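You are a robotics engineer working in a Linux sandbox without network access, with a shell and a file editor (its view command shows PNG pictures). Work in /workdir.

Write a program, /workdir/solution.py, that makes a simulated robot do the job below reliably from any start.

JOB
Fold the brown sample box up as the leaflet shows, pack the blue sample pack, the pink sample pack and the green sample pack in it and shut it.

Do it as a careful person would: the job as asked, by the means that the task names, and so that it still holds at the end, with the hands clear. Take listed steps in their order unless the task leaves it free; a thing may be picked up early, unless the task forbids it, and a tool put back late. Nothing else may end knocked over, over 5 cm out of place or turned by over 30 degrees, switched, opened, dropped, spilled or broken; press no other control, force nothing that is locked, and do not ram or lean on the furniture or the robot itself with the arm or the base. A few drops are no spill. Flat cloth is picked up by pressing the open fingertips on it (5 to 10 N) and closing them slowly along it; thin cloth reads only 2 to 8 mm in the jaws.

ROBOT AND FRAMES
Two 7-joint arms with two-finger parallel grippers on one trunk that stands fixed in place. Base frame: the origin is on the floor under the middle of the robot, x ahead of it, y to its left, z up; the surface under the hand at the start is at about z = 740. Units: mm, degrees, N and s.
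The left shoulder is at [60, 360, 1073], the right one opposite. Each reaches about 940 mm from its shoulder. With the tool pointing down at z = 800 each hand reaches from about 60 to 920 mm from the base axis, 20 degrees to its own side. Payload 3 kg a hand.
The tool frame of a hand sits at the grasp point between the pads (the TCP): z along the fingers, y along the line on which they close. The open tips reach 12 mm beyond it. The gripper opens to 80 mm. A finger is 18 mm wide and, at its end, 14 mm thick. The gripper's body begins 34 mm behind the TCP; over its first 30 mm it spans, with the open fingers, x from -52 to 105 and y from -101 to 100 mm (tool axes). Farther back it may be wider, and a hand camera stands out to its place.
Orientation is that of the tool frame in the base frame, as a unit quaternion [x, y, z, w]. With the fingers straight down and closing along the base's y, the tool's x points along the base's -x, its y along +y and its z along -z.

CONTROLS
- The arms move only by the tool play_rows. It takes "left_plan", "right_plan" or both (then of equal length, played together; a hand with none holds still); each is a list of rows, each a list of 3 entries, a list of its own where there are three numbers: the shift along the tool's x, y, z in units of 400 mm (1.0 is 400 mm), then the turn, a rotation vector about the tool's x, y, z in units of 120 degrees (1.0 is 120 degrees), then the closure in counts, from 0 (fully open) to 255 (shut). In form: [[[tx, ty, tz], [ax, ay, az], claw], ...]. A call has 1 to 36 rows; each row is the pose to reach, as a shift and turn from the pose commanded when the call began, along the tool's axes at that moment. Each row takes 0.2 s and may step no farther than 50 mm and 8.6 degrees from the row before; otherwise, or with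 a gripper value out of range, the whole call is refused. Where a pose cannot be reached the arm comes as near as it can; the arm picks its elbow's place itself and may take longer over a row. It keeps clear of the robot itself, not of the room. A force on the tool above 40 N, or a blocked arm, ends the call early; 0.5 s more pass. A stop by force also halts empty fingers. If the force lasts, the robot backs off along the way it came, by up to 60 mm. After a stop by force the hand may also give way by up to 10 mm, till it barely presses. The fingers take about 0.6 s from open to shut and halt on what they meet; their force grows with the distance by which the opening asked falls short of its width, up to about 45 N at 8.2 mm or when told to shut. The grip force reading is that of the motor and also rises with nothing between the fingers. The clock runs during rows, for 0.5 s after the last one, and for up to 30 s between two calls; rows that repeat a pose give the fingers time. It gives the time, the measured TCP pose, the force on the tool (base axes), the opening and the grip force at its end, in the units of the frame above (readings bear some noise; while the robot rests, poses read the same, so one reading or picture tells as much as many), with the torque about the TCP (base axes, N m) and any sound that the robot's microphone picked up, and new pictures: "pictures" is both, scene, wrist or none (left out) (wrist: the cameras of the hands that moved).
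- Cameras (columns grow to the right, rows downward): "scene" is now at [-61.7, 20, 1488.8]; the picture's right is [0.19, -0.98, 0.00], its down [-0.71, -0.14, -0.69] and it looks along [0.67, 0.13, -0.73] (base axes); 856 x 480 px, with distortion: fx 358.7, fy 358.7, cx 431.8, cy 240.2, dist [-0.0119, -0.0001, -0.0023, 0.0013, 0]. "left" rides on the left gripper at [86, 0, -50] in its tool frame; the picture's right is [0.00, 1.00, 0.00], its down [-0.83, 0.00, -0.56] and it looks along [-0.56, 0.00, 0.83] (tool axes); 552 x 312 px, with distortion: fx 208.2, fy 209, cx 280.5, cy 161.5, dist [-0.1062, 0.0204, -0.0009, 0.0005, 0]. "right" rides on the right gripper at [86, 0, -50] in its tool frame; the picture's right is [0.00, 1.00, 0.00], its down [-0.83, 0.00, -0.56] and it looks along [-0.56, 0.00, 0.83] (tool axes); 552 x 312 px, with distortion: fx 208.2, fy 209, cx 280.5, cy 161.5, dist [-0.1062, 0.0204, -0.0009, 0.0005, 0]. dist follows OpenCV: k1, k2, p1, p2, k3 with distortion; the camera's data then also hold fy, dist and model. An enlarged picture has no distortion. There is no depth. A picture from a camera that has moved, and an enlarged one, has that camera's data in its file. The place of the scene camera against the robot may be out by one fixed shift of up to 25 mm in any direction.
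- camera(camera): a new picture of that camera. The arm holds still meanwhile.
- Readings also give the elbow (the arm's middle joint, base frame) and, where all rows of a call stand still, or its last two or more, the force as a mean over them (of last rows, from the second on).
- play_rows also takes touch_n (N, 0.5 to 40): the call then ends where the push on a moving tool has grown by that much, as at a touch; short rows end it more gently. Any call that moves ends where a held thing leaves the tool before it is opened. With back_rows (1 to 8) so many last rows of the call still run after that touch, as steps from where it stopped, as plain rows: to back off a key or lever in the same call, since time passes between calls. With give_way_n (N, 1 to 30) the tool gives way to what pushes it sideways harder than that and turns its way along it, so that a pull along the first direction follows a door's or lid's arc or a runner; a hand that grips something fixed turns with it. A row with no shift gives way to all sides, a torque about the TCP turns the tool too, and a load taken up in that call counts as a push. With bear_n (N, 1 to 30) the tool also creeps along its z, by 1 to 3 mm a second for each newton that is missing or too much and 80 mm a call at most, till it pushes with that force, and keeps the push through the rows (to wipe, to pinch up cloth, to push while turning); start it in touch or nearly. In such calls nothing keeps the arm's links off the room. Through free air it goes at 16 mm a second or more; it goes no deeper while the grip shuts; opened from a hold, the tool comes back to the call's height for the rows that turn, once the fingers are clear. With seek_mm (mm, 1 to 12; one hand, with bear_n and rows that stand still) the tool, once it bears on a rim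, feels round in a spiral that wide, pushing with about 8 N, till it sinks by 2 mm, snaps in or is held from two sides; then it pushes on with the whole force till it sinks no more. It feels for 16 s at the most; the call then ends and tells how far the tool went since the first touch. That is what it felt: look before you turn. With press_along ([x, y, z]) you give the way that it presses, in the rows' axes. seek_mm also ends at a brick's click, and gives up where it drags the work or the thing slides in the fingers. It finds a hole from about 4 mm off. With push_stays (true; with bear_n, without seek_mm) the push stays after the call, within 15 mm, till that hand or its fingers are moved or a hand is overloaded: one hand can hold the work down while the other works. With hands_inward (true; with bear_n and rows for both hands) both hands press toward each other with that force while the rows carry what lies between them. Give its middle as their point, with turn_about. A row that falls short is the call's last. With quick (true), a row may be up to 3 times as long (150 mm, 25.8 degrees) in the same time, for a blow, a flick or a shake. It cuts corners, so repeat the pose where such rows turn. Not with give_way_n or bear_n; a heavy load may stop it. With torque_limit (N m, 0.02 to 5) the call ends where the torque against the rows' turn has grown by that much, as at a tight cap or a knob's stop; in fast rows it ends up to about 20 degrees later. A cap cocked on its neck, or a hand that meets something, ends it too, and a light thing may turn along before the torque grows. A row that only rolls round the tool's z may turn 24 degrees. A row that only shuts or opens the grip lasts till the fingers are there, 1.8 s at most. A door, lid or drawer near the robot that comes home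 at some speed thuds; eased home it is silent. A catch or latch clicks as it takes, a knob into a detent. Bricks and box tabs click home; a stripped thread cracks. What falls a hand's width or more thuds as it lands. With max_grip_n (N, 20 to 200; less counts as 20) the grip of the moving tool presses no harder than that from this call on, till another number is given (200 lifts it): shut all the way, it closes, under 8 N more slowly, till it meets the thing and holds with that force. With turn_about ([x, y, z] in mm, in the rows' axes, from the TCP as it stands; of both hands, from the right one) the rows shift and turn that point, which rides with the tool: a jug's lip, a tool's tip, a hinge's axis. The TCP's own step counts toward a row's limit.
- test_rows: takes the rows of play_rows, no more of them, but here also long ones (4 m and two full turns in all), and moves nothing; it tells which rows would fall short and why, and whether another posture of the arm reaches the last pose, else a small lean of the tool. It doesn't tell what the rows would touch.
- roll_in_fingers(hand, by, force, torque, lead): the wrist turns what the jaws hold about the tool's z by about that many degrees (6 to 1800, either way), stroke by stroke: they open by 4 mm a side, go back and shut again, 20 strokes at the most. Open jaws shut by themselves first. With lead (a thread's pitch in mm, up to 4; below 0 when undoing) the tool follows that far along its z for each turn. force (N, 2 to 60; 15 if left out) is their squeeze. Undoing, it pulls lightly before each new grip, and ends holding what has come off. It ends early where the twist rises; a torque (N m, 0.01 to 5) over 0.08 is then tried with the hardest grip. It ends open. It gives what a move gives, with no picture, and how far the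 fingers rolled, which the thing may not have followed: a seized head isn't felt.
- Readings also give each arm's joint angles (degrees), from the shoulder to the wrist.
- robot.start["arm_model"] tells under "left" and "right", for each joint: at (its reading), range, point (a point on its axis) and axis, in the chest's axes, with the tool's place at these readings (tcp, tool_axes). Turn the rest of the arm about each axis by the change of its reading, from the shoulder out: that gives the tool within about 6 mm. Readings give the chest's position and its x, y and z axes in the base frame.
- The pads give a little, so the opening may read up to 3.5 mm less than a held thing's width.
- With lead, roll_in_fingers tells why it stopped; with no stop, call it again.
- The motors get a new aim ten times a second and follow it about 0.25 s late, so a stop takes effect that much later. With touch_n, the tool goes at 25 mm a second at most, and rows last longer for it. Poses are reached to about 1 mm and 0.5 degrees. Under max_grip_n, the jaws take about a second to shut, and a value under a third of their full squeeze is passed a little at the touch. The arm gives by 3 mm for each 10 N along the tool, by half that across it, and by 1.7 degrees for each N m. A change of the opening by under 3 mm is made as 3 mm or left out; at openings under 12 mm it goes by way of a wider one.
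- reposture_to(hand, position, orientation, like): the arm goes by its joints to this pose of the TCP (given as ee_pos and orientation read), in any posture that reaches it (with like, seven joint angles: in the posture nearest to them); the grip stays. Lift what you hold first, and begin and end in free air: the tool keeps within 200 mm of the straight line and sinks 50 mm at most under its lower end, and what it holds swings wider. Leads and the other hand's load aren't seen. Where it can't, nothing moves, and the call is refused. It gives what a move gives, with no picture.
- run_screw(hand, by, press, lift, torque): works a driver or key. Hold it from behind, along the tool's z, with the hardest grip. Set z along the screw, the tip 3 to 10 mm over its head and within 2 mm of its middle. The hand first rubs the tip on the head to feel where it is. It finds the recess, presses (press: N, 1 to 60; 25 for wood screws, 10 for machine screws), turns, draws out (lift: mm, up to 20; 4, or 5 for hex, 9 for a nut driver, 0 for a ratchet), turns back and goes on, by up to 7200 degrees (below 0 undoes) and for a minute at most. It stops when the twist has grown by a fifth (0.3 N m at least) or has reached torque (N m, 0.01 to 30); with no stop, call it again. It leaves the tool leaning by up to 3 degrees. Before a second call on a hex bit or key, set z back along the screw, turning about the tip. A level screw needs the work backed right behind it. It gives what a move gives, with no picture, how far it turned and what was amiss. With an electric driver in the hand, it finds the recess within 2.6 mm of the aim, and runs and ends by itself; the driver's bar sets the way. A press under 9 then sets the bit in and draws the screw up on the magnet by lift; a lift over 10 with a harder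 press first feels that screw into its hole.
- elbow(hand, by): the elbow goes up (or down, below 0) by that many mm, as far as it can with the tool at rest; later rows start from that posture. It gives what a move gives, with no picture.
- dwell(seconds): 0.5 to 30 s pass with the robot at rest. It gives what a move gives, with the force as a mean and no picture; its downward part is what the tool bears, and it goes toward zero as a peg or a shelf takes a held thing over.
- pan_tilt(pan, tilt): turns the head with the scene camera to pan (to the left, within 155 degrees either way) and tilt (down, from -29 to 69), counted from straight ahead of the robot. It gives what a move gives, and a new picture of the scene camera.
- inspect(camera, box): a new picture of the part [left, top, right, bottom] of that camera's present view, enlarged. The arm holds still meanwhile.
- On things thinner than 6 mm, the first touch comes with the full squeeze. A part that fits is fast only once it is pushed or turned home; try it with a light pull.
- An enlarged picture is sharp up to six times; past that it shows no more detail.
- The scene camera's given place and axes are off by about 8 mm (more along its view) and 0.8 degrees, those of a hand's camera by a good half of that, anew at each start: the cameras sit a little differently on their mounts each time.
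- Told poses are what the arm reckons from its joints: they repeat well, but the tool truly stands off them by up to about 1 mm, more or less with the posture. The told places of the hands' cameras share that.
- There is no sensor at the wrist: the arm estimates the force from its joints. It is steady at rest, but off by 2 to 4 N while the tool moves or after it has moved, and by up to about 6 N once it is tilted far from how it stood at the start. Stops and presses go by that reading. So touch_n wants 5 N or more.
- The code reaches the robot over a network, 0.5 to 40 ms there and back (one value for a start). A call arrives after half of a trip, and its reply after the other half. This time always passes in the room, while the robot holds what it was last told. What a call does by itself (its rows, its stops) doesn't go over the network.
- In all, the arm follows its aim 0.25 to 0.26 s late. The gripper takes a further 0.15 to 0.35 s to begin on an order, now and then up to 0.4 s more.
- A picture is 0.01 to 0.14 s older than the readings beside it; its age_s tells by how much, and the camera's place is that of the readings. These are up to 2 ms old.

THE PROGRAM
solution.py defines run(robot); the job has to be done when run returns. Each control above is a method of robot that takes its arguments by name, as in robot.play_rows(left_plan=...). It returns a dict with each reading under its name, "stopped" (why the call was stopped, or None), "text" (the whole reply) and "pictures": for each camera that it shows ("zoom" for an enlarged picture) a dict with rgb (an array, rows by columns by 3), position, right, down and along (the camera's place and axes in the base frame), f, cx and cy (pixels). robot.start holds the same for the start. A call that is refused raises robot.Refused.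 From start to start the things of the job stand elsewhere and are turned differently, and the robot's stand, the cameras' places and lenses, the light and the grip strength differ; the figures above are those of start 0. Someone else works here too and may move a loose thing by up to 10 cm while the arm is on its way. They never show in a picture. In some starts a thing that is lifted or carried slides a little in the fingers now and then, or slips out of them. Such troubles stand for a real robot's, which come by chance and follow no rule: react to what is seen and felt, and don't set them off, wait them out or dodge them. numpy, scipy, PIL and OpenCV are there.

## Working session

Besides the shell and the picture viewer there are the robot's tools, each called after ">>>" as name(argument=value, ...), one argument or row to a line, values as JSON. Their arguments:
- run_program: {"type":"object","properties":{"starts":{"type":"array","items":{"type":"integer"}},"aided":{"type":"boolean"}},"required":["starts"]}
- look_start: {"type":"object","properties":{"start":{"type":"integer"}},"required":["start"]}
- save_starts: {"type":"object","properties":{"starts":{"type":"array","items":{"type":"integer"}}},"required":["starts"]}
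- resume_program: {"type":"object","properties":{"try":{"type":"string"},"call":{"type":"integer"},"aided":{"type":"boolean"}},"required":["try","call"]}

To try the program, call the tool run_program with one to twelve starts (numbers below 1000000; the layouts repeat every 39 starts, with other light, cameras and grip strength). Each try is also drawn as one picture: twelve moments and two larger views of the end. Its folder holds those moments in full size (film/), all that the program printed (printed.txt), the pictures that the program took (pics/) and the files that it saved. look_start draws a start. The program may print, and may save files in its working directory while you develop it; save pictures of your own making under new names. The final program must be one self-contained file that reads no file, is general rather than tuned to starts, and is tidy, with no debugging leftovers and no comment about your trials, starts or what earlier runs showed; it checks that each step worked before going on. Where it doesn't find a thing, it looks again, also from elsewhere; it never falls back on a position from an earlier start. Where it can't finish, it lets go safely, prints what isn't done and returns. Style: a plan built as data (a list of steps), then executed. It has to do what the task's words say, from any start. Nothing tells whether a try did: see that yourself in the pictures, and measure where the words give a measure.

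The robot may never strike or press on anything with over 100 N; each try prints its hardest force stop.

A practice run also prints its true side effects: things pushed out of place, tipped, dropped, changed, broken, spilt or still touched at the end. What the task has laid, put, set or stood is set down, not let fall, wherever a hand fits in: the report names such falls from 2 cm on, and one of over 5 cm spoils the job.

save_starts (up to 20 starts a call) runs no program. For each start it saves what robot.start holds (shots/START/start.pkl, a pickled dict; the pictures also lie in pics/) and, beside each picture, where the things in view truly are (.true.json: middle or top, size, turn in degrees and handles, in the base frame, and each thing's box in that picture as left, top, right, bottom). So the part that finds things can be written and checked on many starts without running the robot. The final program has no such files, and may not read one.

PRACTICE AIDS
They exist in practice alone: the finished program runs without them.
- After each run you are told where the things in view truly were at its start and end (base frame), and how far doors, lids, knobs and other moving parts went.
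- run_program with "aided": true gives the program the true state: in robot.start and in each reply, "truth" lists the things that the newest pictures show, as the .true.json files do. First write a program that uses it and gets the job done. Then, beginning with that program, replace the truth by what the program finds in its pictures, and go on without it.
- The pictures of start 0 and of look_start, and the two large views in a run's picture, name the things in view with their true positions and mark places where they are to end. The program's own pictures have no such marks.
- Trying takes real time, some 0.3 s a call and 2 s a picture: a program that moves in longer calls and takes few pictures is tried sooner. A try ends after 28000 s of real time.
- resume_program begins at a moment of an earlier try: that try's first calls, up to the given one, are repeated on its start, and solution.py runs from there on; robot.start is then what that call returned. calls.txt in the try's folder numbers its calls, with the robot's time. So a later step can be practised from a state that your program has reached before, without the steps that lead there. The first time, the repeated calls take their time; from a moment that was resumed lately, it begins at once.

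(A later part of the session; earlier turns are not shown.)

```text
truly, at the start (base frame, mm): brown sample box middle [641.0, -136.0, 741.0], turned -149.0 degrees; blue sample pack middle [607.0, 206.0, 749.0], turned -6.0 degrees; brown sample box inside top [642.0, -138.0, 743.0], turned -149.0 degrees; pink sample pack middle [796.0, 250.0, 749.0], turned 131.0 degrees; green sample pack middle [762.0, 109.0, 749.0], turned 80.0 degrees; brown sample box back wall middle [695.0, -227.0, 741.0], turned to -0.0 degrees (shut 90.0, open 0.0); brown sample box right side middle [542.0, -195.0, 741.0], turned to 0.0 degrees (shut 90.0, open 0.0); brown sample box right back ear middle [596.0, -286.0, 741.0], turned to 0.0 degrees (shut 90.0, open 0.0); brown sample box left side middle [740.0, -77.0, 741.0], turned to 0.0 degrees (shut 90.0, open 0.0); brown sample box left back ear middle [794.0, -167.0, 741.0], turned to 0.0 degrees (shut 90.0, open 0.0); brown sample box front wall middle [587.0, -45.0, 741.0], turned to -0.0 degrees (shut 90.0, open 0.0); brown sample box lid middle [746.0, -313.0, 741.0], turned to 0.0 degrees (shut 90.0, open 0.0); brown sample box wall top middle [573.0, -22.0, 741.0], turned to -0.0 degrees (shut 90.0, open 0.0); brown sample box right lid wing middle [657.0, -370.0, 741.0], turned to 0.0 degrees (shut 90.0, open 0.0); brown sample box left lid wing middle [839.0, -262.0, 741.0], turned to 0.0 degrees (shut 90.0, open 0.0); brown sample box right front ear middle [487.0, -103.0, 741.0], turned to -0.0 degrees (shut 90.0, open 0.0)
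truly, at the end (base frame, mm): brown sample box middle [605.0, -37.0, 741.0], turned 180.0 degrees; blue sample pack middle [653.0, -37.0, 752.0], turned 90.0 degrees; pink sample pack middle [613.0, -38.0, 752.0], turned 90.0 degrees; green sample pack middle [564.0, -36.0, 752.0], turned 90.0 degrees; brown sample box right back ear middle [540.0, -115.0, 766.0], turned to 89.6 degrees (shut 90.0, open 0.0); brown sample box back wall middle [605.0, -120.0, 766.0], turned to 87.6 degrees (shut 90.0, open 0.0)
truly, parts that move: brown sample box back wall turns from 90 (shut) to 0 (open) degrees: -0 at the start, -1.3 to 90.5 on the way, 87.6 at the end; brown sample box right side turns from 90 (shut) to 0 (open) degrees: 0 at the start, 0 to 138 on the way, 89.6 at the end; brown sample box right back ear turns from 90 (shut) to 0 (open) degrees: 0 at the start, -7.2 to 166.6 on the way, 89.6 at the end; brown sample box left side turns from 90 (shut) to 0 (open) degrees: 0 at the start, 0 to 137.8 on the way, 89.6 at the end; brown sample box left back ear turns from 90 (shut) to 0 (open) degrees: 0 at the start, -6.8 to 163 on the way, 89.6 at the end; brown sample box front wall turns from 90 (shut) to 0 (open) degrees: -0 at the start, -1.3 to 90.7 on the way, 89.4 at the end; brown sample box lid turns from 90 (shut) to 0 (open) degrees: 0 at the start, -0.7 to 94.9 on the way, 94.9 at the end; brown sample box wall top turns from 90 (shut) to 0 (open) degrees: -0 at the start, -0.4 to 87.3 on the way, 84.7 at the end
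shut the lid: stopped in row 2 (left hand): the force on the tool passed its limit at 40 N (the readings are from after the stop); the commanded pose is now the measured one

start 540: the program ran to its end; ended at 621 s after 317 calls; force stops 0; side effects: none; picture: runs/081_start540/film.png
truly, at the start (base frame, mm): brown sample box middle [549.0, -33.0, 741.0], turned 145.0 degrees; blue sample pack middle [435.0, 219.0, 749.0], turned 145.0 degrees; brown sample box inside top [548.0, -34.0, 743.0], turned 145.0 degrees; pink sample pack middle [607.0, 288.0, 749.0], turned -156.0 degrees; green sample pack middle [726.0, 190.0, 749.0], turned -84.0 degrees; brown sample box back wall middle [488.0, -120.0, 741.0], turned to -0.0 degrees (shut 90.0, open 0.0); brown sample box right side middle [454.0, 33.0, 741.0], turned to 0.0 degrees (shut 90.0, open 0.0); brown sample box right back ear middle [394.0, -53.0, 741.0], turned to 0.0 degrees (shut 90.0, open 0.0); brown sample box front wall middle [609.0, 54.0, 741.0], turned to -0.0 degrees (shut 90.0, open 0.0); brown sample box right front ear middle [515.0, 121.0, 741.0], turned to -0.0 degrees (shut 90.0, open 0.0); brown sample box lid middle [431.0, -202.0, 741.0], turned to 0.0 degrees (shut 90.0, open 0.0); brown sample box left side middle [644.0, -99.0, 741.0], turned to 0.0 degrees (shut 90.0, open 0.0); brown sample box right lid wing middle [343.0, -144.0, 741.0], turned to 0.0 degrees (shut 90.0, open 0.0); brown sample box left back ear middle [583.0, -185.0, 741.0], turned to 0.0 degrees (shut 90.0, open 0.0); brown sample box wall top middle [625.0, 76.0, 741.0], turned to -0.0 degrees (shut 90.0, open 0.0); brown sample box inner wall middle [640.0, 98.0, 741.0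], turned to 0.0 degrees (shut 90.0, open 0.0)
truly, at the end (base frame, mm): brown sample box middle [508.0, -40.0, 741.0], turned 176.0 degrees; blue sample pack middle [558.0, -44.0, 752.0], turned 86.0 degrees; pink sample pack middle [518.0, -41.0, 752.0], turned -94.0 degrees; green sample pack middle [467.0, -38.0, 752.0], turned -94.0 degrees; brown sample box back wall middle [503.0, -122.0, 766.0], turned to 87.5 degrees (shut 90.0, open 0.0); brown sample box right back ear middle [439.0, -114.0, 766.0], turned to 89.4 degrees (shut 90.0, open 0.0); brown sample box left back ear middle [568.0, -122.0, 766.0], turned to 89.4 degrees (shut 90.0, open 0.0)
truly, parts that move: brown sample box back wall turns from 90 (shut) to 0 (open) degrees: -0 at the start, -0.8 to 90.5 on the way, 87.5 at the end; brown sample box right side turns from 90 (shut) to 0 (open) degrees: 0 at the start, 0 to 137.7 on the way, 89.6 at the end; brown sample box right back ear turns from 90 (shut) to 0 (open) degrees: 0 at the start, -6.5 to 165.3 on the way, 89.4 at the end; brown sample box front wall turns from 90 (shut) to 0 (open) degrees: -0 at the start, -0.5 to 90.7 on the way, 89.4 at the end; brown sample box right front ear turns from 90 (shut) to 0 (open) degrees: -0 at the start, -6.5 to 137.6 on the way, 89.6 at the end; brown sample box lid turns from 90 (shut) to 0 (open) degrees: 0 at the start, -0.6 to 94.9 on the way, 94.9 at the end; brown sample box left side turns from 90 (shut) to 0 (open) degrees: 0 at the start, 0 to 138 on the way, 89.6 at the end; brown sample box right lid wing turns from 90 (shut) to 0 (open) degrees: 0 at the start, 0 to 156.9 on the way, 89.9 at the end

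start 541: the program ran to its end; ended at 653 s after 344 calls; force stops 0; side effects: none; picture: runs/081_start541/film.png
truly, at the start (base frame, mm): brown sample box middle [687.0, -128.0, 741.0], turned -172.0 degrees; blue sample pack middle [614.0, 216.0, 749.0], turned 0.0 degrees; brown sample box inside top [687.0, -130.0, 743.0], turned -172.0 degrees; pink sample pack middle [705.0, 126.0, 749.0], turned -3.0 degrees; green sample pack middle [661.0, 338.0, 749.0], turned 3.0 degrees; brown sample box back wall middle [702.0, -233.0, 741.0], turned to -0.0 degrees (shut 90.0, open 0.0); brown sample box right back ear middle [588.0, -249.0, 741.0], turned to 0.0 degrees (shut 90.0, open 0.0); brown sample box lid middle [717.0, -333.0, 741.0], turned to 0.0 degrees (shut 90.0, open 0.0); brown sample box right lid wing middle [613.0, -351.0, 741.0], turned to 0.0 degrees (shut 90.0, open 0.0); brown sample box right side middle [572.0, -145.0, 741.0], turned to 0.0 degrees (shut 90.0, open 0.0); brown sample box left back ear middle [816.0, -216.0, 741.0], turned to 0.0 degrees (shut 90.0, open 0.0); brown sample box left lid wing middle [822.0, -320.0, 741.0], turned to 0.0 degrees (shut 90.0, open 0.0); brown sample box left side middle [801.0, -112.0, 741.0], turned to 0.0 degrees (shut 90.0, open 0.0); brown sample box lid flap middle [731.0, -428.0, 741.0], turned to 0.0 degrees (shut 90.0, open 0.0); brown sample box front wall middle [671.0, -24.0, 741.0], turned to -0.0 degrees (shut 90.0, open 0.0); brown sample box right front ear middle [557.0, -39.0, 741.0], turned to -0.0 degrees (shut 90.0, open 0.0)
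truly, at the end (base frame, mm): brown sample box middle [572.0, -46.0, 741.0], turned 178.0 degrees; blue sample pack middle [625.0, -54.0, 752.0], turned 88.0 degrees; brown sample box inside top [572.0, -48.0, 743.0], turned 178.0 degrees; pink sample pack middle [584.0, -53.0, 752.0], turned 88.0 degrees; green sample pack middle [529.0, -50.0, 752.0], turned 89.0 degrees; brown sample box right back ear middle [504.0, -122.0, 766.0], turned to 89.4 degrees (shut 90.0, open 0.0); brown sample box back wall middle [569.0, -129.0, 766.0], turned to 87.9 degrees (shut 90.0, open 0.0); brown sample box left back ear middle [634.0, -127.0, 766.0], turned to 89.4 degrees (shut 90.0, open 0.0)
truly, parts that move: brown sample box back wall turns from 90 (shut) to 0 (open) degrees: -0 at the start, -0.1 to 90.5 on the way, 87.9 at the end; brown sample box right back ear turns from 90 (shut) to 0 (open) degrees: 0 at the start, -5.1 to 169.8 on the way, 89.4 at the end; brown sample box lid turns from 90 (shut) to 0 (open) degrees: 0 at the start, -0.7 to 94.6 on the way, 94.6 at the end; brown sample box right lid wing turns from 90 (shut) to 0 (open) degrees: 0 at the start, 0 to 157.3 on the way, 90.4 at the end; brown sample box right side turns from 90 (shut) to 0 (open) degrees: 0 at the start, 0 to 137 on the way, 89.6 at the end; brown sample box left back ear turns from 90 (shut) to 0 (open) degrees: 0 at the start, -7.1 to 162.1 on the way, 89.4 at the end; brown sample box left lid wing turns from 90 (shut) to 0 (open) degrees: 0 at the start, 0 to 157 on the way, 90.1 at the end; brown sample box left side turns from 90 (shut) to 0 (open) degrees: 0 at the start, 0 to 138 on the way, 89.6 at the end

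start 113: the program ran to its end; ended at 640 s after 328 calls; force stops 0; side effects: none; picture: runs/081_start113/film.png
truly, at the start (base frame, mm): brown sample box middle [658.0, -113.0, 741.0], turned -180.0 degrees; blue sample pack middle [572.0, 310.0, 749.0], turned -19.0 degrees; brown sample box inside top [658.0, -114.0, 743.0], turned -180.0 degrees; pink sample pack middle [715.0, 179.0, 749.0], turned 132.0 degrees; green sample pack middle [816.0, 301.0, 749.0], turned 162.0 degrees; brown sample box right back ear middle [543.0, -218.0, 741.0], turned to 0.0 degrees (shut 90.0, open 0.0); brown sample box right side middle [543.0, -113.0, 741.0], turned to 0.0 degrees (shut 90.0, open 0.0); brown sample box right lid wing middle [554.0, -322.0, 741.0], turned to 0.0 degrees (shut 90.0, open 0.0); brown sample box back wall middle [659.0, -218.0, 741.0], turned to -0.0 degrees (shut 90.0, open 0.0); brown sample box right front ear middle [542.0, -6.0, 741.0], turned to -0.0 degrees (shut 90.0, open 0.0); brown sample box lid middle [659.0, -319.0, 741.0], turned to 0.0 degrees (shut 90.0, open 0.0); brown sample box front wall middle [658.0, -7.0, 741.0], turned to -0.0 degrees (shut 90.0, open 0.0); brown sample box wall top middle [658.0, 20.0, 741.0], turned to -0.0 degrees (shut 90.0, open 0.0); brown sample box inner wall middle [658.0, 47.0, 741.0], turned to 0.0 degrees (shut 90.0, open 0.0); brown sample box left back ear middle [774.0, -217.0, 741.0], turned to 0.0 degrees (shut 90.0, open 0.0); brown sample box left side middle [774.0, -112.0, 741.0], turned to 0.0 degrees (shut 90.0, open 0.0)
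truly, at the end (base frame, mm): brown sample box middle [605.0, -35.0, 741.0], turned -180.0 degrees; blue sample pack middle [654.0, -35.0, 752.0], turned -90.0 degrees; pink sample pack middle [613.0, -37.0, 752.0], turned 90.0 degrees; green sample pack middle [564.0, -35.0, 752.0], turned 90.0 degrees; brown sample box right back ear middle [541.0, -114.0, 766.0], turned to 89.4 degrees (shut 90.0, open 0.0); brown sample box back wall middle [605.0, -118.0, 766.0], turned to 87.8 degrees (shut 90.0, open 0.0)
truly, parts that move: brown sample box right back ear turns from 90 (shut) to 0 (open) degrees: 0 at the start, -6.1 to 165.6 on the way, 89.4 at the end; brown sample box right side turns from 90 (shut) to 0 (open) degrees: 0 at the start, 0 to 137.5 on the way, 89.5 at the end; brown sample box right lid wing turns from 90 (shut) to 0 (open) degrees: 0 at the start, -1.9 to 159.7 on the way, 91.7 at the end; brown sample box back wall turns from 90 (shut) to 0 (open) degrees: -0 at the start, -1.2 to 90.5 on the way, 87.8 at the end; brown sample box right front ear turns from 90 (shut) to 0 (open) degrees: -0 at the start, -6.1 to 137.4 on the way, 89.6 at the end; brown sample box lid turns from 90 (shut) to 0 (open) degrees: 0 at the start, -0.6 to 94.2 on the way, 94.2 at the end; brown sample box front wall turns from 90 (shut) to 0 (open) degrees: -0 at the start, -0.1 to 90.7 on the way, 89.4 at the end; brown sample box wall top turns from 90 (shut) to 0 (open) degrees: -0 at the start, -0.3 to 87.2 on the way, 84.3 at the end

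start 115: the program ran to its end; ended at 810 s after 429 calls; force stops 4, the hardest at 45 N; side effects: none; picture: runs/081_start115/film.png
truly, at the start (base frame, mm): brown sample box middle [585.0, -271.0, 741.0], turned -174.0 degrees; blue sample pack middle [468.0, 84.0, 749.0], turned 72.0 degrees; brown sample box inside top [586.0, -273.0, 743.0], turned -174.0 degrees; pink sample pack middle [653.0, 58.0, 749.0], turned -16.0 degrees; green sample pack middle [793.0, 86.0, 749.0], turned -42.0 degrees; brown sample box back wall middle [597.0, -376.0, 741.0], turned to -0.0 degrees (shut 90.0, open 0.0); brown sample box right side middle [471.0, -284.0, 741.0], turned to 0.0 degrees (shut 90.0, open 0.0); brown sample box right back ear middle [482.0, -389.0, 741.0], turned to 0.0 degrees (shut 90.0, open 0.0); brown sample box left side middle [700.0, -259.0, 741.0], turned to 0.0 degrees (shut 90.0, open 0.0); brown sample box left back ear middle [712.0, -363.0, 741.0], turned to 0.0 degrees (shut 90.0, open 0.0); brown sample box front wall middle [574.0, -166.0, 741.0], turned to -0.0 degrees (shut 90.0, open 0.0); brown sample box lid middle [608.0, -476.0, 741.0], turned to 0.0 degrees (shut 90.0, open 0.0); brown sample box inner wall middle [568.0, -112.0, 741.0], turned to 0.0 degrees (shut 90.0, open 0.0); brown sample box right lid wing middle [504.0, -491.0, 741.0], turned to 0.0 degrees (shut 90.0, open 0.0); brown sample box right front ear middle [459.0, -177.0, 741.0], turned to -0.0 degrees (shut 90.0, open 0.0); brown sample box wall top middle [571.0, -139.0, 741.0], turned to -0.0 degrees (shut 90.0, open 0.0)
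truly, at the end (base frame, mm): brown sample box middle [496.0, -44.0, 741.0], turned 177.0 degrees; blue sample pack middle [545.0, -48.0, 752.0], turned 87.0 degrees; brown sample box inside top [496.0, -46.0, 743.0], turned 177.0 degrees; pink sample pack middle [505.0, -47.0, 752.0], turned -93.0 degrees; green sample pack middle [459.0, -43.0, 752.0], turned -93.0 degrees; brown sample box lid flap middle [490.0, -172.0, 942.0], turned to 52.9 degrees (shut 90.0, open 0.0); brown sample box lid middle [490.0, -172.0, 852.0], turned to 32.4 degrees (shut 90.0, open 0.0); brown sample box right lid wing middle [404.0, -150.0, 859.0], turned to 90.4 degrees (shut 90.0, open 0.0); brown sample box left lid wing middle [577.0, -158.0, 859.0], turned to 91.0 degrees (shut 90.0, open 0.0); brown sample box back wall middle [491.0, -142.0, 759.0], turned to 47.4 degrees (shut 90.0, open 0.0); brown sample box right back ear middle [427.0, -121.0, 766.0], turned to 85.8 degrees (shut 90.0, open 0.0); brown sample box left back ear middle [557.0, -126.0, 766.0], turned to 89.2 degrees (shut 90.0, open 0.0)
truly, parts that move: brown sample box back wall turns from 90 (shut) to 0 (open) degrees: -0 at the start, -0.8 to 90.5 on the way, 47.4 at the end; brown sample box right side turns from 90 (shut) to 0 (open) degrees: 0 at the start, 0 to 137 on the way, 89 at the end; brown sample box right back ear turns from 90 (shut) to 0 (open) degrees: 0 at the start, -5.2 to 160.4 on the way, 85.8 at the end; brown sample box left side turns from 90 (shut) to 0 (open) degrees: 0 at the start, 0 to 138.1 on the way, 89 at the end; brown sample box left back ear turns from 90 (shut) to 0 (open) degrees: 0 at the start, -7.4 to 171 on the way, 89.2 at the end; brown sample box front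 wall turns from 90 (shut) to 0 (open) degrees: -0 at the start, -0.9 to 90.6 on the way, 89.4 at the end; brown sample box lid turns from 90 (shut) to 0 (open) degrees: 0 at the start, -0.7 to 53.8 on the way, 32.4 at the end; brown sample box inner wall turns from 90 (shut) to 0 (open) degrees: 0 at the start, -0.3 to 110.9 on the way, 95.4 at the end
pack the pink pack: the pink pack is not in the fingers
shut the lid: stopped in row 10 (right hand): the force on the tool passed its limit at 45 N (the readings are from after the stop); the commanded pose is now the measured one
shut the lid: stopped in row 9 (right hand): the force on the tool passed its limit at 42 N (the readings are from after the stop); the commanded pose is now the measured one
shut the lid: stopped in row 9 (right hand): the force on the tool passed its limit at 45 N (the readings are from after the stop); the commanded pose is now the measured one
shut the lid: stopped in row 9 (right hand): the force on the tool passed its limit at 40 N (the readings are from after the stop); the commanded pose is now the measured one
Not done: shut the lid

start 528: the program ran to its end; ended at 748 s after 413 calls; force stops 0; side effects: none; picture: runs/081_start528/film.png
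truly, at the start (base frame, mm): brown sample box middle [701.0, -260.0, 741.0], turned -169.0 degrees; blue sample pack middle [624.0, 190.0, 749.0], turned 121.0 degrees; brown sample box inside top [701.0, -261.0, 743.0], turned -169.0 degrees; pink sample pack middle [729.0, 50.0, 749.0], turned -110.0 degrees; green sample pack middle [594.0, 48.0, 749.0], turned -13.0 degrees; brown sample box right front ear middle [567.0, -176.0, 741.0], turned to -0.0 degrees (shut 90.0, open 0.0); brown sample box right side middle [587.0, -282.0, 741.0], turned to 0.0 degrees (shut 90.0, open 0.0); brown sample box right back ear middle [608.0, -385.0, 741.0], turned to 0.0 degrees (shut 90.0, open 0.0); brown sample box front wall middle [680.0, -156.0, 741.0], turned to -0.0 degrees (shut 90.0, open 0.0); brown sample box wall top middle [675.0, -129.0, 741.0], turned to -0.0 degrees (shut 90.0, open 0.0); brown sample box inner wall middle [670.0, -103.0, 741.0], turned to 0.0 degrees (shut 90.0, open 0.0); brown sample box back wall middle [721.0, -363.0, 741.0], turned to -0.0 degrees (shut 90.0, open 0.0); brown sample box right lid wing middle [637.0, -485.0, 741.0], turned to 0.0 degrees (shut 90.0, open 0.0); brown sample box left front ear middle [793.0, -132.0, 741.0], turned to -0.0 degrees (shut 90.0, open 0.0); brown sample box left side middle [814.0, -237.0, 741.0], turned to 0.0 degrees (shut 90.0, open 0.0); brown sample box lid middle [740.0, -462.0, 741.0], turned to 0.0 degrees (shut 90.0, open 0.0)
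truly, at the end (base frame, mm): brown sample box middle [598.0, -43.0, 741.0], turned -180.0 degrees; blue sample pack middle [648.0, -47.0, 752.0], turned 90.0 degrees; pink sample pack middle [607.0, -48.0, 752.0], turned -90.0 degrees; green sample pack middle [555.0, -46.0, 752.0], turned -90.0 degrees; brown sample box right back ear middle [534.0, -121.0, 766.0], turned to 89.9 degrees (shut 90.0, open 0.0); brown sample box back wall middle [599.0, -125.0, 766.0], turned to 87.7 degrees (shut 90.0, open 0.0)
truly, parts that move: brown sample box right front ear turns from 90 (shut) to 0 (open) degrees: -0 at the start, -4.7 to 137.8 on the way, 89.6 at the end; brown sample box right side turns from 90 (shut) to 0 (open) degrees: 0 at the start, 0 to 136.8 on the way, 89.6 at the end; brown sample box right back ear turns from 90 (shut) to 0 (open) degrees: 0 at the start, -4.7 to 170.2 on the way, 89.9 at the end; brown sample box front wall turns from 90 (shut) to 0 (open) degrees: -0 at the start, -1.6 to 90.8 on the way, 89.4 at the end; brown sample box wall top turns from 90 (shut) to 0 (open) degrees: -0 at the start, -0.4 to 87.5 on the way, 84.4 at the end; brown sample box inner wall turns from 90 (shut) to 0 (open) degrees: 0 at the start, 0 to 111.4 on the way, 94.8 at the end; brown sample box back wall turns from 90 (shut) to 0 (open) degrees: -0 at the start, -1.2 to 90.5 on the way, 87.7 at the end; brown sample box right lid wing turns from 90 (shut) to 0 (open) degrees: 0 at the start, -2.2 to 157.8 on the way, 90.7 at the end
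clear the packs off the work place: the blue pack is not in the fingers

start 506: the program ran to its end; ended at 711 s after 381 calls; force stops 0; side effects: none; picture: runs/081_start506/film.png
truly, at the start (base frame, mm): brown sample box middle [649.0, -147.0, 741.0], turned 142.0 degrees; blue sample pack middle [650.0, 159.0, 749.0], turned -18.0 degrees; brown sample box inside top [648.0, -148.0, 743.0], turned 142.0 degrees; pink sample pack middle [842.0, 187.0, 749.0], turned -109.0 degrees; green sample pack middle [541.0, 123.0, 749.0], turned -85.0 degrees; brown sample box back wall middle [583.0, -230.0, 741.0], turned to -0.0 degrees (shut 90.0, open 0.0); brown sample box lid middle [521.0, -309.0, 741.0], turned to -0.0 degrees (shut 90.0, open 0.0); brown sample box right back ear middle [493.0, -158.0, 741.0], turned to 0.0 degrees (shut 90.0, open 0.0); brown sample box right lid wing middle [436.0, -246.0, 741.0], turned to 0.0 degrees (shut 90.0, open 0.0); brown sample box left back ear middle [674.0, -301.0, 741.0], turned to 0.0 degrees (shut 90.0, open 0.0); brown sample box left lid wing middle [602.0, -377.0, 741.0], turned to 0.0 degrees (shut 90.0, open 0.0); brown sample box right side middle [558.0, -75.0, 741.0], turned to 0.0 degrees (shut 90.0, open 0.0); brown sample box lid flap middle [462.0, -384.0, 741.0], turned to 0.0 degrees (shut 90.0, open 0.0); brown sample box left side middle [740.0, -218.0, 741.0], turned to 0.0 degrees (shut 90.0, open 0.0); brown sample box front wall middle [714.0, -64.0, 741.0], turned to -0.0 degrees (shut 90.0, open 0.0); brown sample box right front ear middle [624.0, 9.0, 741.0], turned to -0.0 degrees (shut 90.0, open 0.0)
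truly, at the end (base frame, mm): brown sample box middle [590.0, -41.0, 741.0], turned 177.0 degrees; blue sample pack middle [639.0, -44.0, 752.0], turned -93.0 degrees; pink sample pack middle [598.0, -46.0, 752.0], turned -93.0 degrees; green sample pack middle [550.0, -38.0, 752.0], turned -93.0 degrees; brown sample box right back ear middle [521.0, -115.0, 766.0], turned to 89.6 degrees (shut 90.0, open 0.0); brown sample box back wall middle [585.0, -123.0, 766.0], turned to 87.6 degrees (shut 90.0, open 0.0); brown sample box left back ear middle [650.0, -122.0, 766.0], turned to 89.6 degrees (shut 90.0, open 0.0)
truly, parts that move: brown sample box back wall turns from 90 (shut) to 0 (open) degrees: -0 at the start, -0.9 to 90.5 on the way, 87.6 at the end; brown sample box lid turns from 90 (shut) to 0 (open) degrees: -0 at the start, -0.7 to 94.9 on the way, 94.9 at the end; brown sample box right back ear turns from 90 (shut) to 0 (open) degrees: 0 at the start, -6.1 to 162.2 on the way, 89.6 at the end; brown sample box right lid wing turns from 90 (shut) to 0 (open) degrees: 0 at the start, -1.4 to 159.2 on the way, 91.7 at the end; brown sample box left back ear turns from 90 (shut) to 0 (open) degrees: 0 at the start, -3.6 to 166.9 on the way, 89.6 at the end; brown sample box left lid wing turns from 90 (shut) to 0 (open) degrees: 0 at the start, 0 to 158.2 on the way, 91.1 at the end; brown sample box right side turns from 90 (shut) to 0 (open) degrees: 0 at the start, 0 to 137.5 on the way, 89.6 at the end; brown sample box lid flap turns from 90 (shut) to 0 (open) degrees: 0 at the start, 0 to 104.9 on the way, 84.8 at the end
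pack the blue pack: the blue pack is not in the fingers

start 522: the program ran to its end; ended at 719 s after 373 calls; force stops 0; side effects: none; picture: runs/081_start522/film.png
truly, at the start (base frame, mm): brown sample box middle [516.0, -193.0, 741.0], turned 171.0 degrees; blue sample pack middle [345.0, 145.0, 749.0], turned 38.0 degrees; brown sample box inside top [516.0, -194.0, 743.0], turned 171.0 degrees; pink sample pack middle [436.0, 33.0, 749.0], turned -13.0 degrees; green sample pack middle [485.0, 132.0, 749.0], turned 93.0 degrees; brown sample box left lid wing middle [587.0, -416.0, 741.0], turned to 0.0 degrees (shut 90.0, open 0.0); brown sample box left back ear middle [614.0, -315.0, 741.0], turned to 0.0 degrees (shut 90.0, open 0.0); brown sample box lid middle [484.0, -396.0, 741.0], turned to 0.0 degrees (shut 90.0, open 0.0); brown sample box back wall middle [500.0, -297.0, 741.0], turned to -0.0 degrees (shut 90.0, open 0.0); brown sample box lid flap middle [468.0, -491.0, 741.0], turned to 0.0 degrees (shut 90.0, open 0.0); brown sample box left side middle [631.0, -211.0, 741.0], turned to 0.0 degrees (shut 90.0, open 0.0); brown sample box right lid wing middle [379.0, -383.0, 741.0], turned to 0.0 degrees (shut 90.0, open 0.0); brown sample box inner wall middle [542.0, -35.0, 741.0], turned to 0.0 degrees (shut 90.0, open 0.0); brown sample box right back ear middle [386.0, -278.0, 741.0], turned to 0.0 degrees (shut 90.0, open 0.0); brown sample box wall top middle [538.0, -61.0, 741.0], turned to -0.0 degrees (shut 90.0, open 0.0); brown sample box front wall middle [533.0, -88.0, 741.0], turned to -0.0 degrees (shut 90.0, open 0.0)
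truly, at the end (base frame, mm): brown sample box middle [431.0, -43.0, 741.0], turned 179.0 degrees; blue sample pack middle [480.0, -50.0, 752.0], turned 89.0 degrees; pink sample pack middle [439.0, -49.0, 752.0], turned -91.0 degrees; green sample pack middle [389.0, -47.0, 752.0], turned 89.0 degrees; brown sample box back wall middle [429.0, -125.0, 766.0], turned to 87.5 degrees (shut 90.0, open 0.0); brown sample box left back ear middle [494.0, -123.0, 766.0], turned to 89.5 degrees (shut 90.0, open 0.0)
truly, parts that move: brown sample box left lid wing turns from 90 (shut) to 0 (open) degrees: 0 at the start, 0 to 158.7 on the way, 91.1 at the end; brown sample box left back ear turns from 90 (shut) to 0 (open) degrees: 0 at the start, -6 to 163.9 on the way, 89.5 at the end; brown sample box lid turns from 90 (shut) to 0 (open) degrees: 0 at the start, -0.8 to 94.5 on the way, 94.5 at the end; brown sample box back wall turns from 90 (shut) to 0 (open) degrees: -0 at the start, -0.9 to 90.5 on the way, 87.5 at the end; brown sample box lid flap turns from 90 (shut) to 0 (open) degrees: 0 at the start, 0 to 104 on the way, 85.2 at the end; brown sample box left side turns from 90 (shut) to 0 (open) degrees: 0 at the start, 0 to 137.4 on the way, 89.5 at the end; brown sample box right lid wing turns from 90 (shut) to 0 (open) degrees: 0 at the start, 0 to 157 on the way, 90.2 at the end; brown sample box inner wall turns from 90 (shut) to 0 (open) degrees: 0 at the start, 0 to 111.4 on the way, 94.8 at the end
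roll the inner wall over: right hand out of reach, approached as far as the arm can: row 6 (row 6: joint 5, 6 at its end (1 is at the shoulder); short by 31.0 mm and 1.0 degrees)

start 531: the program ran to its end; ended at 679 s after 359 calls; force stops 0; side effects: none; picture: runs/081_start531/film.png
truly, at the start (base frame, mm): brown sample box middle [545.0, -80.0, 741.0], turned -167.0 degrees; blue sample pack middle [500.0, 193.0, 749.0], turned 56.0 degrees; brown sample box inside top [546.0, -81.0, 743.0], turned -167.0 degrees; pink sample pack middle [588.0, 221.0, 749.0], turned -90.0 degrees; green sample pack middle [683.0, 252.0, 749.0], turned -89.0 degrees; brown sample box back wall middle [570.0, -182.0, 741.0], turned to -0.0 degrees (shut 90.0, open 0.0); brown sample box left back ear middle [682.0, -155.0, 741.0], turned to 0.0 degrees (shut 90.0, open 0.0); brown sample box left side middle [658.0, -53.0, 741.0], turned to 0.0 degrees (shut 90.0, open 0.0); brown sample box lid middle [593.0, -280.0, 741.0], turned to 0.0 degrees (shut 90.0, open 0.0); brown sample box left lid wing middle [696.0, -259.0, 741.0], turned to 0.0 degrees (shut 90.0, open 0.0); brown sample box right back ear middle [457.0, -209.0, 741.0], turned to 0.0 degrees (shut 90.0, open 0.0); brown sample box right side middle [433.0, -106.0, 741.0], turned to 0.0 degrees (shut 90.0, open 0.0); brown sample box front wall middle [521.0, 23.0, 741.0], turned to -0.0 degrees (shut 90.0, open 0.0); brown sample box left front ear middle [633.0, 52.0, 741.0], turned to -0.0 degrees (shut 90.0, open 0.0); brown sample box wall top middle [515.0, 50.0, 741.0], turned to -0.0 degrees (shut 90.0, open 0.0); brown sample box right lid wing middle [491.0, -308.0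, 741.0], turned to 0.0 degrees (shut 90.0, open 0.0)
truly, at the end (base frame, mm): brown sample box middle [580.0, -42.0, 741.0], turned 179.0 degrees; blue sample pack middle [631.0, -45.0, 752.0], turned 90.0 degrees; pink sample pack middle [591.0, -46.0, 752.0], turned -90.0 degrees; green sample pack middle [539.0, -42.0, 752.0], turned -91.0 degrees; brown sample box back wall middle [578.0, -124.0, 766.0], turned to 87.5 degrees (shut 90.0, open 0.0); brown sample box left back ear middle [643.0, -121.0, 766.0], turned to 89.6 degrees (shut 90.0, open 0.0)
truly, parts that move: brown sample box back wall turns from 90 (shut) to 0 (open) degrees: -0 at the start, -1.3 to 90.5 on the way, 87.5 at the end; brown sample box left back ear turns from 90 (shut) to 0 (open) degrees: 0 at the start, -4.2 to 166.3 on the way, 89.6 at the end; brown sample box left side turns from 90 (shut) to 0 (open) degrees: 0 at the start, 0 to 136.6 on the way, 89.5 at the end; brown sample box lid turns from 90 (shut) to 0 (open) degrees: 0 at the start, -0.6 to 94.5 on the way, 94.5 at the end; brown sample box left lid wing turns from 90 (shut) to 0 (open) degrees: 0 at the start, 0 to 156.4 on the way, 89.8 at the end; brown sample box right back ear turns from 90 (shut) to 0 (open) degrees: 0 at the start, -5.6 to 165 on the way, 89.6 at the end; brown sample box right side turns from 90 (shut) to 0 (open) degrees: 0 at the start, 0 to 137.2 on the way, 89.5 at the end; brown sample box front wall turns from 90 (shut) to 0 (open) degrees: -0 at the start, -0.9 to 90.8 on the way, 89.4 at the end
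```

```bash
cd /workdir && ./S 081 | grep -v 'clear the packs off the work place #. <-' | cut -c1-200; echo; for s in 115 109; do echo == $s; grep -m1 -B4 -A14 "t[0-9]* shut the lid" runs/081_start$s/log.txt | cut -c1-210; done
```

```text
== 081_start104 edge 342 left 400 station 495 -40 box(556,-213,153)   b(287,-279,9,2) p(130,-363,9,-15) g(228,-117,9,78) err(-0.2,-0.9,-0.5)
   300 t566 pack the pink pack TROUBLE the pink pack is not in the fingers
   315 t589 pack the pink pack #2 <- box(500,-40,177) NBE88 FBE87 FW89 WT85 IW94 NW90 FW92 F54 BW38 err(0.5,-0.8,0.3)  b(-37,4,12,-90) p(-108,-247,9,-83) g(23,-277,9,-87)
   last: 369 t674 shut the lid  box(501,-38,177) FW89 WT85 IW94 NW90 FW92 F85 BW88 L95  b(-49,4,12,-90) p(-8,5,12,-90) g(41,2,12,-89) err(-0.1,-0.6,0.1) L-5 end 387
== 081_start107 edge 390 left 448 station 563 -40 box(576,-105,151)   b(180,-174,9,2) p(109,-316,9,-47) g(55,-217,9,2) err(0.1,0.6,-0.5)
   26 t43 clear the packs off the work place TROUBLE the blue pack is not in the fingers
   298 t566 pack the pink pack TROUBLE the pink pack is not in the fingers
   313 t588 pack the pink pack #2 <- box(571,-51,179) NBE90 FBE88 FW89 WT85 IW94 NW89 FW92 F54 BW37 err(0.0,0.1,-0.3)  b(-36,3,12,-90) p(-40,-231,9,-81) g(-145,-243,9,-89)
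   last: 366 t673 shut the lid  box(570,-48,179) FW89 WT85 IW95 NW89 FW91 F85 BW88 L95  b(-49,4,12,-90) p(-9,5,12,-90) g(43,3,12,-90) err(0.4,0.4,-0.1) end 385
== 081_start109 edge 490 left 400 station 570 -40 box(641,-136,211)   b(-147,-311,9,-37) p(-332,-251,9,-80) g(-230,-148,9,49) err(-0.1,0.4,-0.2)
   330 t633 shut the lid TROUBLE stopped in row 2 (left hand): the force on the tool passed its limit at 40 N (the readings are from af
   346 t663 shut the lid #2 <- box(605,-41,180) NBE89 FBE87 FW89 WT85 IW94 NW92 FW92 F52 BW46 L24 err(-0.5,1.2,-0.1)
   last: 346 t663 shut the lid #2 <- box(605,-41,  box(605,-37,180) FW89 WT85 IW94 NW91 FW92 F85 BW88 L95  b(-48,-0,12,-90) p(-8,1,12,-90) g(41,-1,12,-90) err(-0.4,0.2,-0.3) F-5 L-4 end 366
== 081_start113 edge 490 left 452 station 570 -40 box(658,-113,180)   b(86,-423,9,-19) p(-57,-292,9,-48) g(-158,-414,9,-18) err(1.4,0.6,0.3)
   last: 309 t600 shut the lid  box(605,-35,180) FW89 WT84 IW95 NW92 FW90 F86 BW88 L94  b(-49,0,12,-90) p(-8,2,12,-90) g(41,-0,12,-90) err(1.0,-0.4,0.2) F-8 end 328
== 081_start115 edge 394 left 404 station 479 -40 box(585,-271,186)   b(79,-365,9,66) p(-102,-320,9,-22) g(-244,-333,9,-48) err(2.8,-1.4,-0.4)
   288 t557 pack the pink pack TROUBLE the pink pack is not in the fingers
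   303 t579 pack the pink pack #2 <- box(493,-40,177) NBE85 FBE90 FW89 WT85 IW94 NW91 FW92 F54 BW38 err(5.0,1.0,-0.7)  b(-41,1,12,89) p(-148,-149,9,-85) g(-293,-142,9,-39)
   367 t685 shut the lid TROUBLE stopped in row 10 (right hand): the force on the tool passed its limit at 45 N (the readings are from 
   382 t714 shut the lid #2 <- box(494,-42,177) NBE86 FBE89 FW89 WT84 IW95 NW91 FW92 F53 BW46 L28 err(4.6,1.8,-0.5) F+5 L-6
   382 t714 shut the lid #2 <- box(494,-42,177)  TROUBLE stopped in row 9 (right hand): the force on the tool passed its limit at 42 N (the readings are from a
   399 t746 shut the lid #3 <- box(495,-42,177) NBE86 FBE89 FW89 WT84 IW95 NW91 FW91 F53 BW47 L30 err(4.0,0.6,-0.4) F+7 BW+6 L-8
   399 t746 shut the lid #3 <- box(495,-42,177)  TROUBLE stopped in row 9 (right hand): the force on the tool passed its limit at 45 N (the readings are from a
   414 t777 shut the lid #4 <- box(495,-44,177) NBE86 FBE89 FW89 WT84 IW95 NW91 FW91 F53 BW47 L32 err(4.8,0.4,-0.5) F+5 BW+8 L-10
   414 t777 shut the lid #4 <- box(495,-44,177)  TROUBLE stopped in row 9 (right hand): the force on the tool passed its limit at 40 N (the readings are from a
   414 t777 shut the lid #4 <- box(495,-44,177)  FAILED box(496,-44,177) NS89 FS89 NFE90 FFE90 NBE86 FBE89 FW89 WT84 IW95 NW90 FW91 F53 BW47 L32  b(-49,1,12,-90) p(-9,3,12,-90) g(37,1,12,-90) err(5.2,
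   last: 414 t777 shut the lid #4 <- box(495,-44,  box(493,-40,177) NBE85 FW89 WT85 IW94 NW91 FW92 F54 BW38  err(5.0,1.0,-0.7) end 429
== 081_start506 edge 490 left 400 station 570 -40 box(649,-147,142)   b(188,-242,9,20) p(54,-382,9,-71) g(251,-146,9,-47) err(1.4,0.9,-0.3)
   265 t516 pack the blue pack TROUBLE the blue pack is not in the fingers
   280 t538 pack the blue pack #2 <- box(589,-44,177) NBE86 FBE89 FW89 WT86 IW94 NW92 FW92 F54 BW38 err(2.0,1.1,0.0)  b(-74,-154,9,-88) p(-241,-244,9,74) g(54,-281,9,-87)
   last: 362 t671 shut the lid  box(590,-41,177) FW89 WT86 IW94 NW92 FW91 F85 BW88 L95  b(-49,0,12,-90) p(-8,5,12,-90) g(40,-1,12,-90) err(1.8,1.0,-0.4) L-5 end 381
== 081_start522 edge 242 left 400 station 431 -40 box(516,-193,171)   b(222,-307,9,47) p(114,-211,9,-4) g(81,-316,9,-78) err(-0.6,-0.5,-0.1)
   last: 355 t680 shut the lid  box(431,-43,179) FW89 WT84 IW95 NW90 FW91 F85 BW88 L94  b(-49,6,12,-90) p(-8,6,12,-90) g(42,5,12,-90) err(-0.6,0.0,-0.5) end 373
== 081_start528 edge 486 left 300 station 570 -45 box(701,-260,191)   b(-10,-456,9,-70) p(-87,-299,9,59) g(46,-323,9,-24) err(-1.6,0.8,0.3)
   25 t39 clear the packs off the work place TROUBLE the blue pack is not in the fingers
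   93 t127 NEED# bring the blank within reach <- box(701,-260,191)  err(-2.0,0.4,0.3)
   last: 392 t707 shut the lid  box(598,-43,180) FW89 WT84 IW95 NW91 FW91 F85 BW88 L95  b(-50,4,12,-90) p(-9,5,12,-90) g(43,3,12,-90) err(-2.5,-0.4,0.3) L-6 end 413
== 081_start531 edge 394 left 448 station 570 -40 box(545,-80,193)   b(-18,-276,9,43) p(-110,-284,9,77) g(-209,-292,9,78) err(1.6,-0.4,0.4)
   last: 339 t640 shut the lid  box(580,-42,179) FW89 WT84 IW95 NW90 FW90 F85 BW88 L94  b(-51,2,12,-89) p(-11,4,12,-89) g(41,1,12,-90) err(0.9,-0.2,-0.0) L-4 end 359
== 081_start540 edge 342 left 448 station 499 -40 box(549,-33,145)   b(238,-141,9,0) p(137,-296,9,59) g(-17,-284,9,-49) err(1.0,-0.1,-0.1)
   last: 298 t582 shut the lid  box(508,-40,176) FW89 WT84 IW95 NW90 FW91 F85 BW88 L95  b(-50,1,12,-90) p(-10,0,12,-90) g(41,1,12,-90) err(1.6,0.8,0.2) L-5 end 317
== 081_start541 edge 438 left 448 station 570 -40 box(687,-128,188)   b(24,-351,9,-8) p(-53,-249,9,-11) g(-39,-465,9,-5) err(-1.4,-2.2,0.4)
   last: 325 t615 shut the lid  box(572,-46,178) FW89 WT84 IW95 NW90 FW90 F85 BW88 L95  b(-53,6,12,-90) p(-12,7,12,-90) g(43,5,12,-89) err(-1.6,-2.0,-0.2) F-7 end 344
== 081_start94 edge 390 left 504 station 570 -40 box(552,-36,195)   b(-303,-292,9,-50) p(-97,-280,9,45) g(-214,-189,9,-41) err(0.1,1.1,-0.2)
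   last: 302 t582 shut the lid  box(578,-38,177) FW89 WT85 IW94 NW89 FW91 F85 BW88 L95  b(-50,-2,12,-90) p(-10,0,12,-90) g(42,-2,12,-90) err(0.0,2.0,-0.0) F-8 end 322

== 115
      362 L[-42.5 -0.1 40.9] f[-0.2 1.2 0.3] w0.0 g23 box(493,-40,177) NS89 FS89 NFE90 FFE90 NBE85 FBE90 FW89 WT85 IW94 NW91 FW92 F54 BW38
      363 L[-42.7 -0.2 90.9] f[-0.5 0.4 0.1] w0.0 g22 box(493,-40,177) NS89 FS89 NFE90 FFE90 NBE85 FBE90 FW89 WT85 IW94 NW91 FW92 F54 BW38
      364 L[62.9 -536.4 190.2] f[-0.3 -0.7 1.9] w0.0 g23 box(493,-40,177) NS89 FS89 NFE90 FFE90 NBE85 FBE90 FW89 WT85 IW94 NW91 FW92 F54 BW38
    ok box(493,-40,177) NS89 FS89 NFE90 FFE90 NBE85 FBE90 FW89 WT85 IW94 NW91 FW92 F54 BW38  err(5.0,1.0,-0.7) 
367 t685 shut the lid 
      368 L[0.3 -94.8 64.9] f[-0.8 1.0 1.6] w0.0 g23 R[0.3 269.3 65.6] f[-0.5 1.9 2.1] w0.0 g23 box(493,-40,177) NS89 FS89 NFE90 FFE90 NBE85 FBE90 FW89 WT85 IW94 NW91 FW92 F54 BW38
      370 L[-0.2 -94.9 54.5] f[-0.3 -0.8 0.9] w0.0 g22 box(493,-40,177) NS89 FS89 NFE90 FFE90 NBE85 FBE90 FW89 WT85 IW94 NW91 FW92 F54 BW38
      371 L[-0.3 -94.8 54.0] f[1.4 -1.3 10.7] w0.0 g23 box(493,-40,177) NS89 FS89 NFE90 FFE90 NBE85 FBE90 FW89 WT85 IW94 NW91 FW92 F54 BW38
      372 R[0.6 25.6 124.4] f[0.4 2.3 1.1] w0.0 g23 box(493,-40,177) NS89 FS89 NFE90 FFE90 NBE85 FBE90 FW90 WT85 IW94 NW91 FW92 F54 BW90 L45
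      373 R[-0.3 38.6 111.2] f[0.1 1.3 3.3] w0.0 g22 box(493,-40,177) NS89 FS89 NFE90 FFE90 NBE85 FBE90 FW90 WT85 IW94 NW91 FW92 F54 BW90 L46
   ! 374 stopped in row 10 (right hand): the force on the tool passed its limit : 1, the hardest at 45 N
      374 R[0.2 74.3 83.1] f[0.3 1.5 1.0] w59.4 g0 box(494,-42,177) NS89 FS89 NFE90 FFE90 NBE89 FBE89 FW89 WT85 IW94 NW91 FW92 F54 BW86 L49
   TROUBLE stopped in row 10 (right hand): the force on the tool passed its limit at 45 N (the readings are from after the stop); the commanded pose is now the measured one
      375 R[0.7 117.3 125.6] f[0.3 2.0 0.2] w59.9 g0 box(494,-42,177) NS89 FS89 NFE90 FFE90 NBE89 FBE89 FW89 WT84 IW95 NW91 FW92 F53 BW68 L37
      376 L[-0.7 -133.8 99.2] f[-0.6 -0.2 0.5] w0.0 g23 box(494,-42,177) NS89 FS89 NFE90 FFE90 NBE89 FBE89 FW89 WT84 IW95 NW91 FW92 F53 BW68 L37
      377 R[-1.0 463.0 188.2] f[0.6 0.4 1.8] w59.9 g0 box(494,-42,177) NS89 FS89 NFE90 FFE90 NBE86 FBE89 FW89 WT84 IW95 NW91 FW92 F53 BW46 L37
      378 L[62.5 -537.0 190.1] f[0.2 -0.4 0.6] w0.0 g22 box(494,-42,177) NS89 FS89 NFE90 FFE90 NBE86 FBE89 FW89 WT84 IW95 NW91 FW92 F53 BW46 L28
382 t714 shut the lid #2 <- box(494,-42,177) NS89 FS89 NFE90 FFE90 NBE86 FBE89 FW89 WT84 IW95 NW91 FW92 F53 BW46 L28 err(4.6,1.8,-0.5) F+5 L-6
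      383 L[0.5 -93.9 64.6] f[-1.0 0.1 0.4] w0.0 g23 R[0.0 251.9 100.6] f[-0.0 2.4 0.7] w0.0 g17 box(494,-42,177) NS89 FS89 NFE90 FFE90 NBE86 FBE89 FW89 WT84 IW95 NW91 FW92 F53 BW46 L28
== 109
      325 L[-42.0 -1.7 41.8] f[-0.5 0.5 -0.8] w0.0 g33 box(605,-41,180) NS89 FS89 NFE90 FFE90 NBE89 FBE87 FW89 WT85 IW94 NW92 FW92 F54 BW38
      326 L[-41.9 -1.6 91.0] f[-0.4 -0.7 -0.5] w0.0 g33 box(605,-41,180) NS89 FS89 NFE90 FFE90 NBE89 FBE87 FW89 WT85 IW94 NW92 FW92 F54 BW38
      327 L[135.6 -540.2 190.1] f[-1.1 -0.6 0.3] w0.0 g33 box(605,-41,180) NS89 FS89 NFE90 FFE90 NBE89 FBE87 FW89 WT85 IW94 NW92 FW92 F54 BW38
    ok box(605,-41,180) NS89 FS89 NFE90 FFE90 NBE89 FBE87 FW89 WT85 IW94 NW92 FW92 F54 BW38  err(-0.9,0.6,-0.1) 
330 t633 shut the lid 
      331 L[-0.2 -94.0 64.3] f[-1.2 1.3 0.8] w0.0 g33 R[0.1 268.4 65.8] f[0.1 -0.2 2.0] w0.0 g33 box(605,-41,180) NS89 FS89 NFE90 FFE90 NBE89 FBE87 FW89 WT85 IW94 NW92 FW92 F54 BW38
      333 L[0.0 -93.9 56.2] f[-0.8 0.6 5.1] w0.0 g33 box(605,-41,180) NS89 FS89 NFE90 FFE90 NBE89 FBE87 FW89 WT85 IW94 NW92 FW92 F54 BW38
      334 L[-0.1 -94.6 55.5] f[0.0 -0.8 9.8] w0.0 g34 box(605,-41,180) NS89 FS89 NFE90 FFE90 NBE89 FBE87 FW89 WT85 IW94 NW92 FW92 F54 BW38
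      335 R[-0.2 24.8 124.7] f[0.6 2.5 3.0] w0.0 g34 box(605,-41,180) NS89 FS89 NFE90 FFE90 NBE90 FBE87 FW89 WT85 IW94 NW92 FW92 F53 BW90 L45
      336 R[-0.6 37.6 111.9] f[-0.8 0.1 4.3] w0.0 g33 box(605,-41,180) NS89 FS89 NFE90 FFE90 NBE90 FBE87 FW90 WT85 IW94 NW92 FW92 F53 BW90 L45
      337 R[-0.7 72.2 69.2] f[-0.5 2.1 3.9] w60.2 g1 box(605,-41,180) NS89 FS89 NFE90 FFE90 NBE90 FBE90 FW89 WT85 IW94 NW92 FW92 F53 BW90 L50
   ! 338 stopped in row 2 (left hand): the force on the tool passed its limit a : 1, the hardest at 40 N
      338 L[0.1 -94.8 55.6] f[-1.8 1.0 1.9] w0.0 g0 box(605,-41,180) NS89 FS89 NFE90 FFE90 NBE90 FBE90 FW89 WT85 IW94 NW92 FW92 F53 BW90 L49
   TROUBLE stopped in row 2 (left hand): the force on the tool passed its limit at 40 N (the readings are from after the stop); the commanded pose is now the measured one
      339 R[-0.9 116.6 109.3] f[0.0 -0.5 2.3] w60.0 g0 box(605,-41,180) NS89 FS89 NFE90 FFE90 NBE89 FBE88 FW89 WT85 IW94 NW92 FW92 F53 BW71 L32
      340 L[0.0 -133.6 101.1] f[-2.0 1.3 0.8] w0.0 g0 box(605,-41,180) NS89 FS89 NFE90 FFE90 NBE89 FBE88 FW89 WT85 IW94 NW92 FW92 F53 BW72 L32
      341 R[132.4 459.6 190.6] f[-0.5 1.5 1.9] w60.0 g0 box(605,-41,180) NS89 FS89 NFE90 FFE90 NBE89 FBE87 FW89 WT85 IW94 NW92 FW92 F53 BW46 L32
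      342 L[135.3 -539.7 191.3] f[0.2 0.5 0.3] w0.0 g0 box(605,-41,180) NS89 FS89 NFE90 FFE90 NBE89 FBE87 FW89 WT85 IW94 NW92 FW92 F52 BW46 L24
346 t663 shut the lid #2 <- box(605,-41,180) NS89 FS89 NFE90 FFE90 NBE89 FBE87 FW89 WT85 IW94 NW92 FW92 F52 BW46 L24 err(-0.5,1.2,-0.1) 
```

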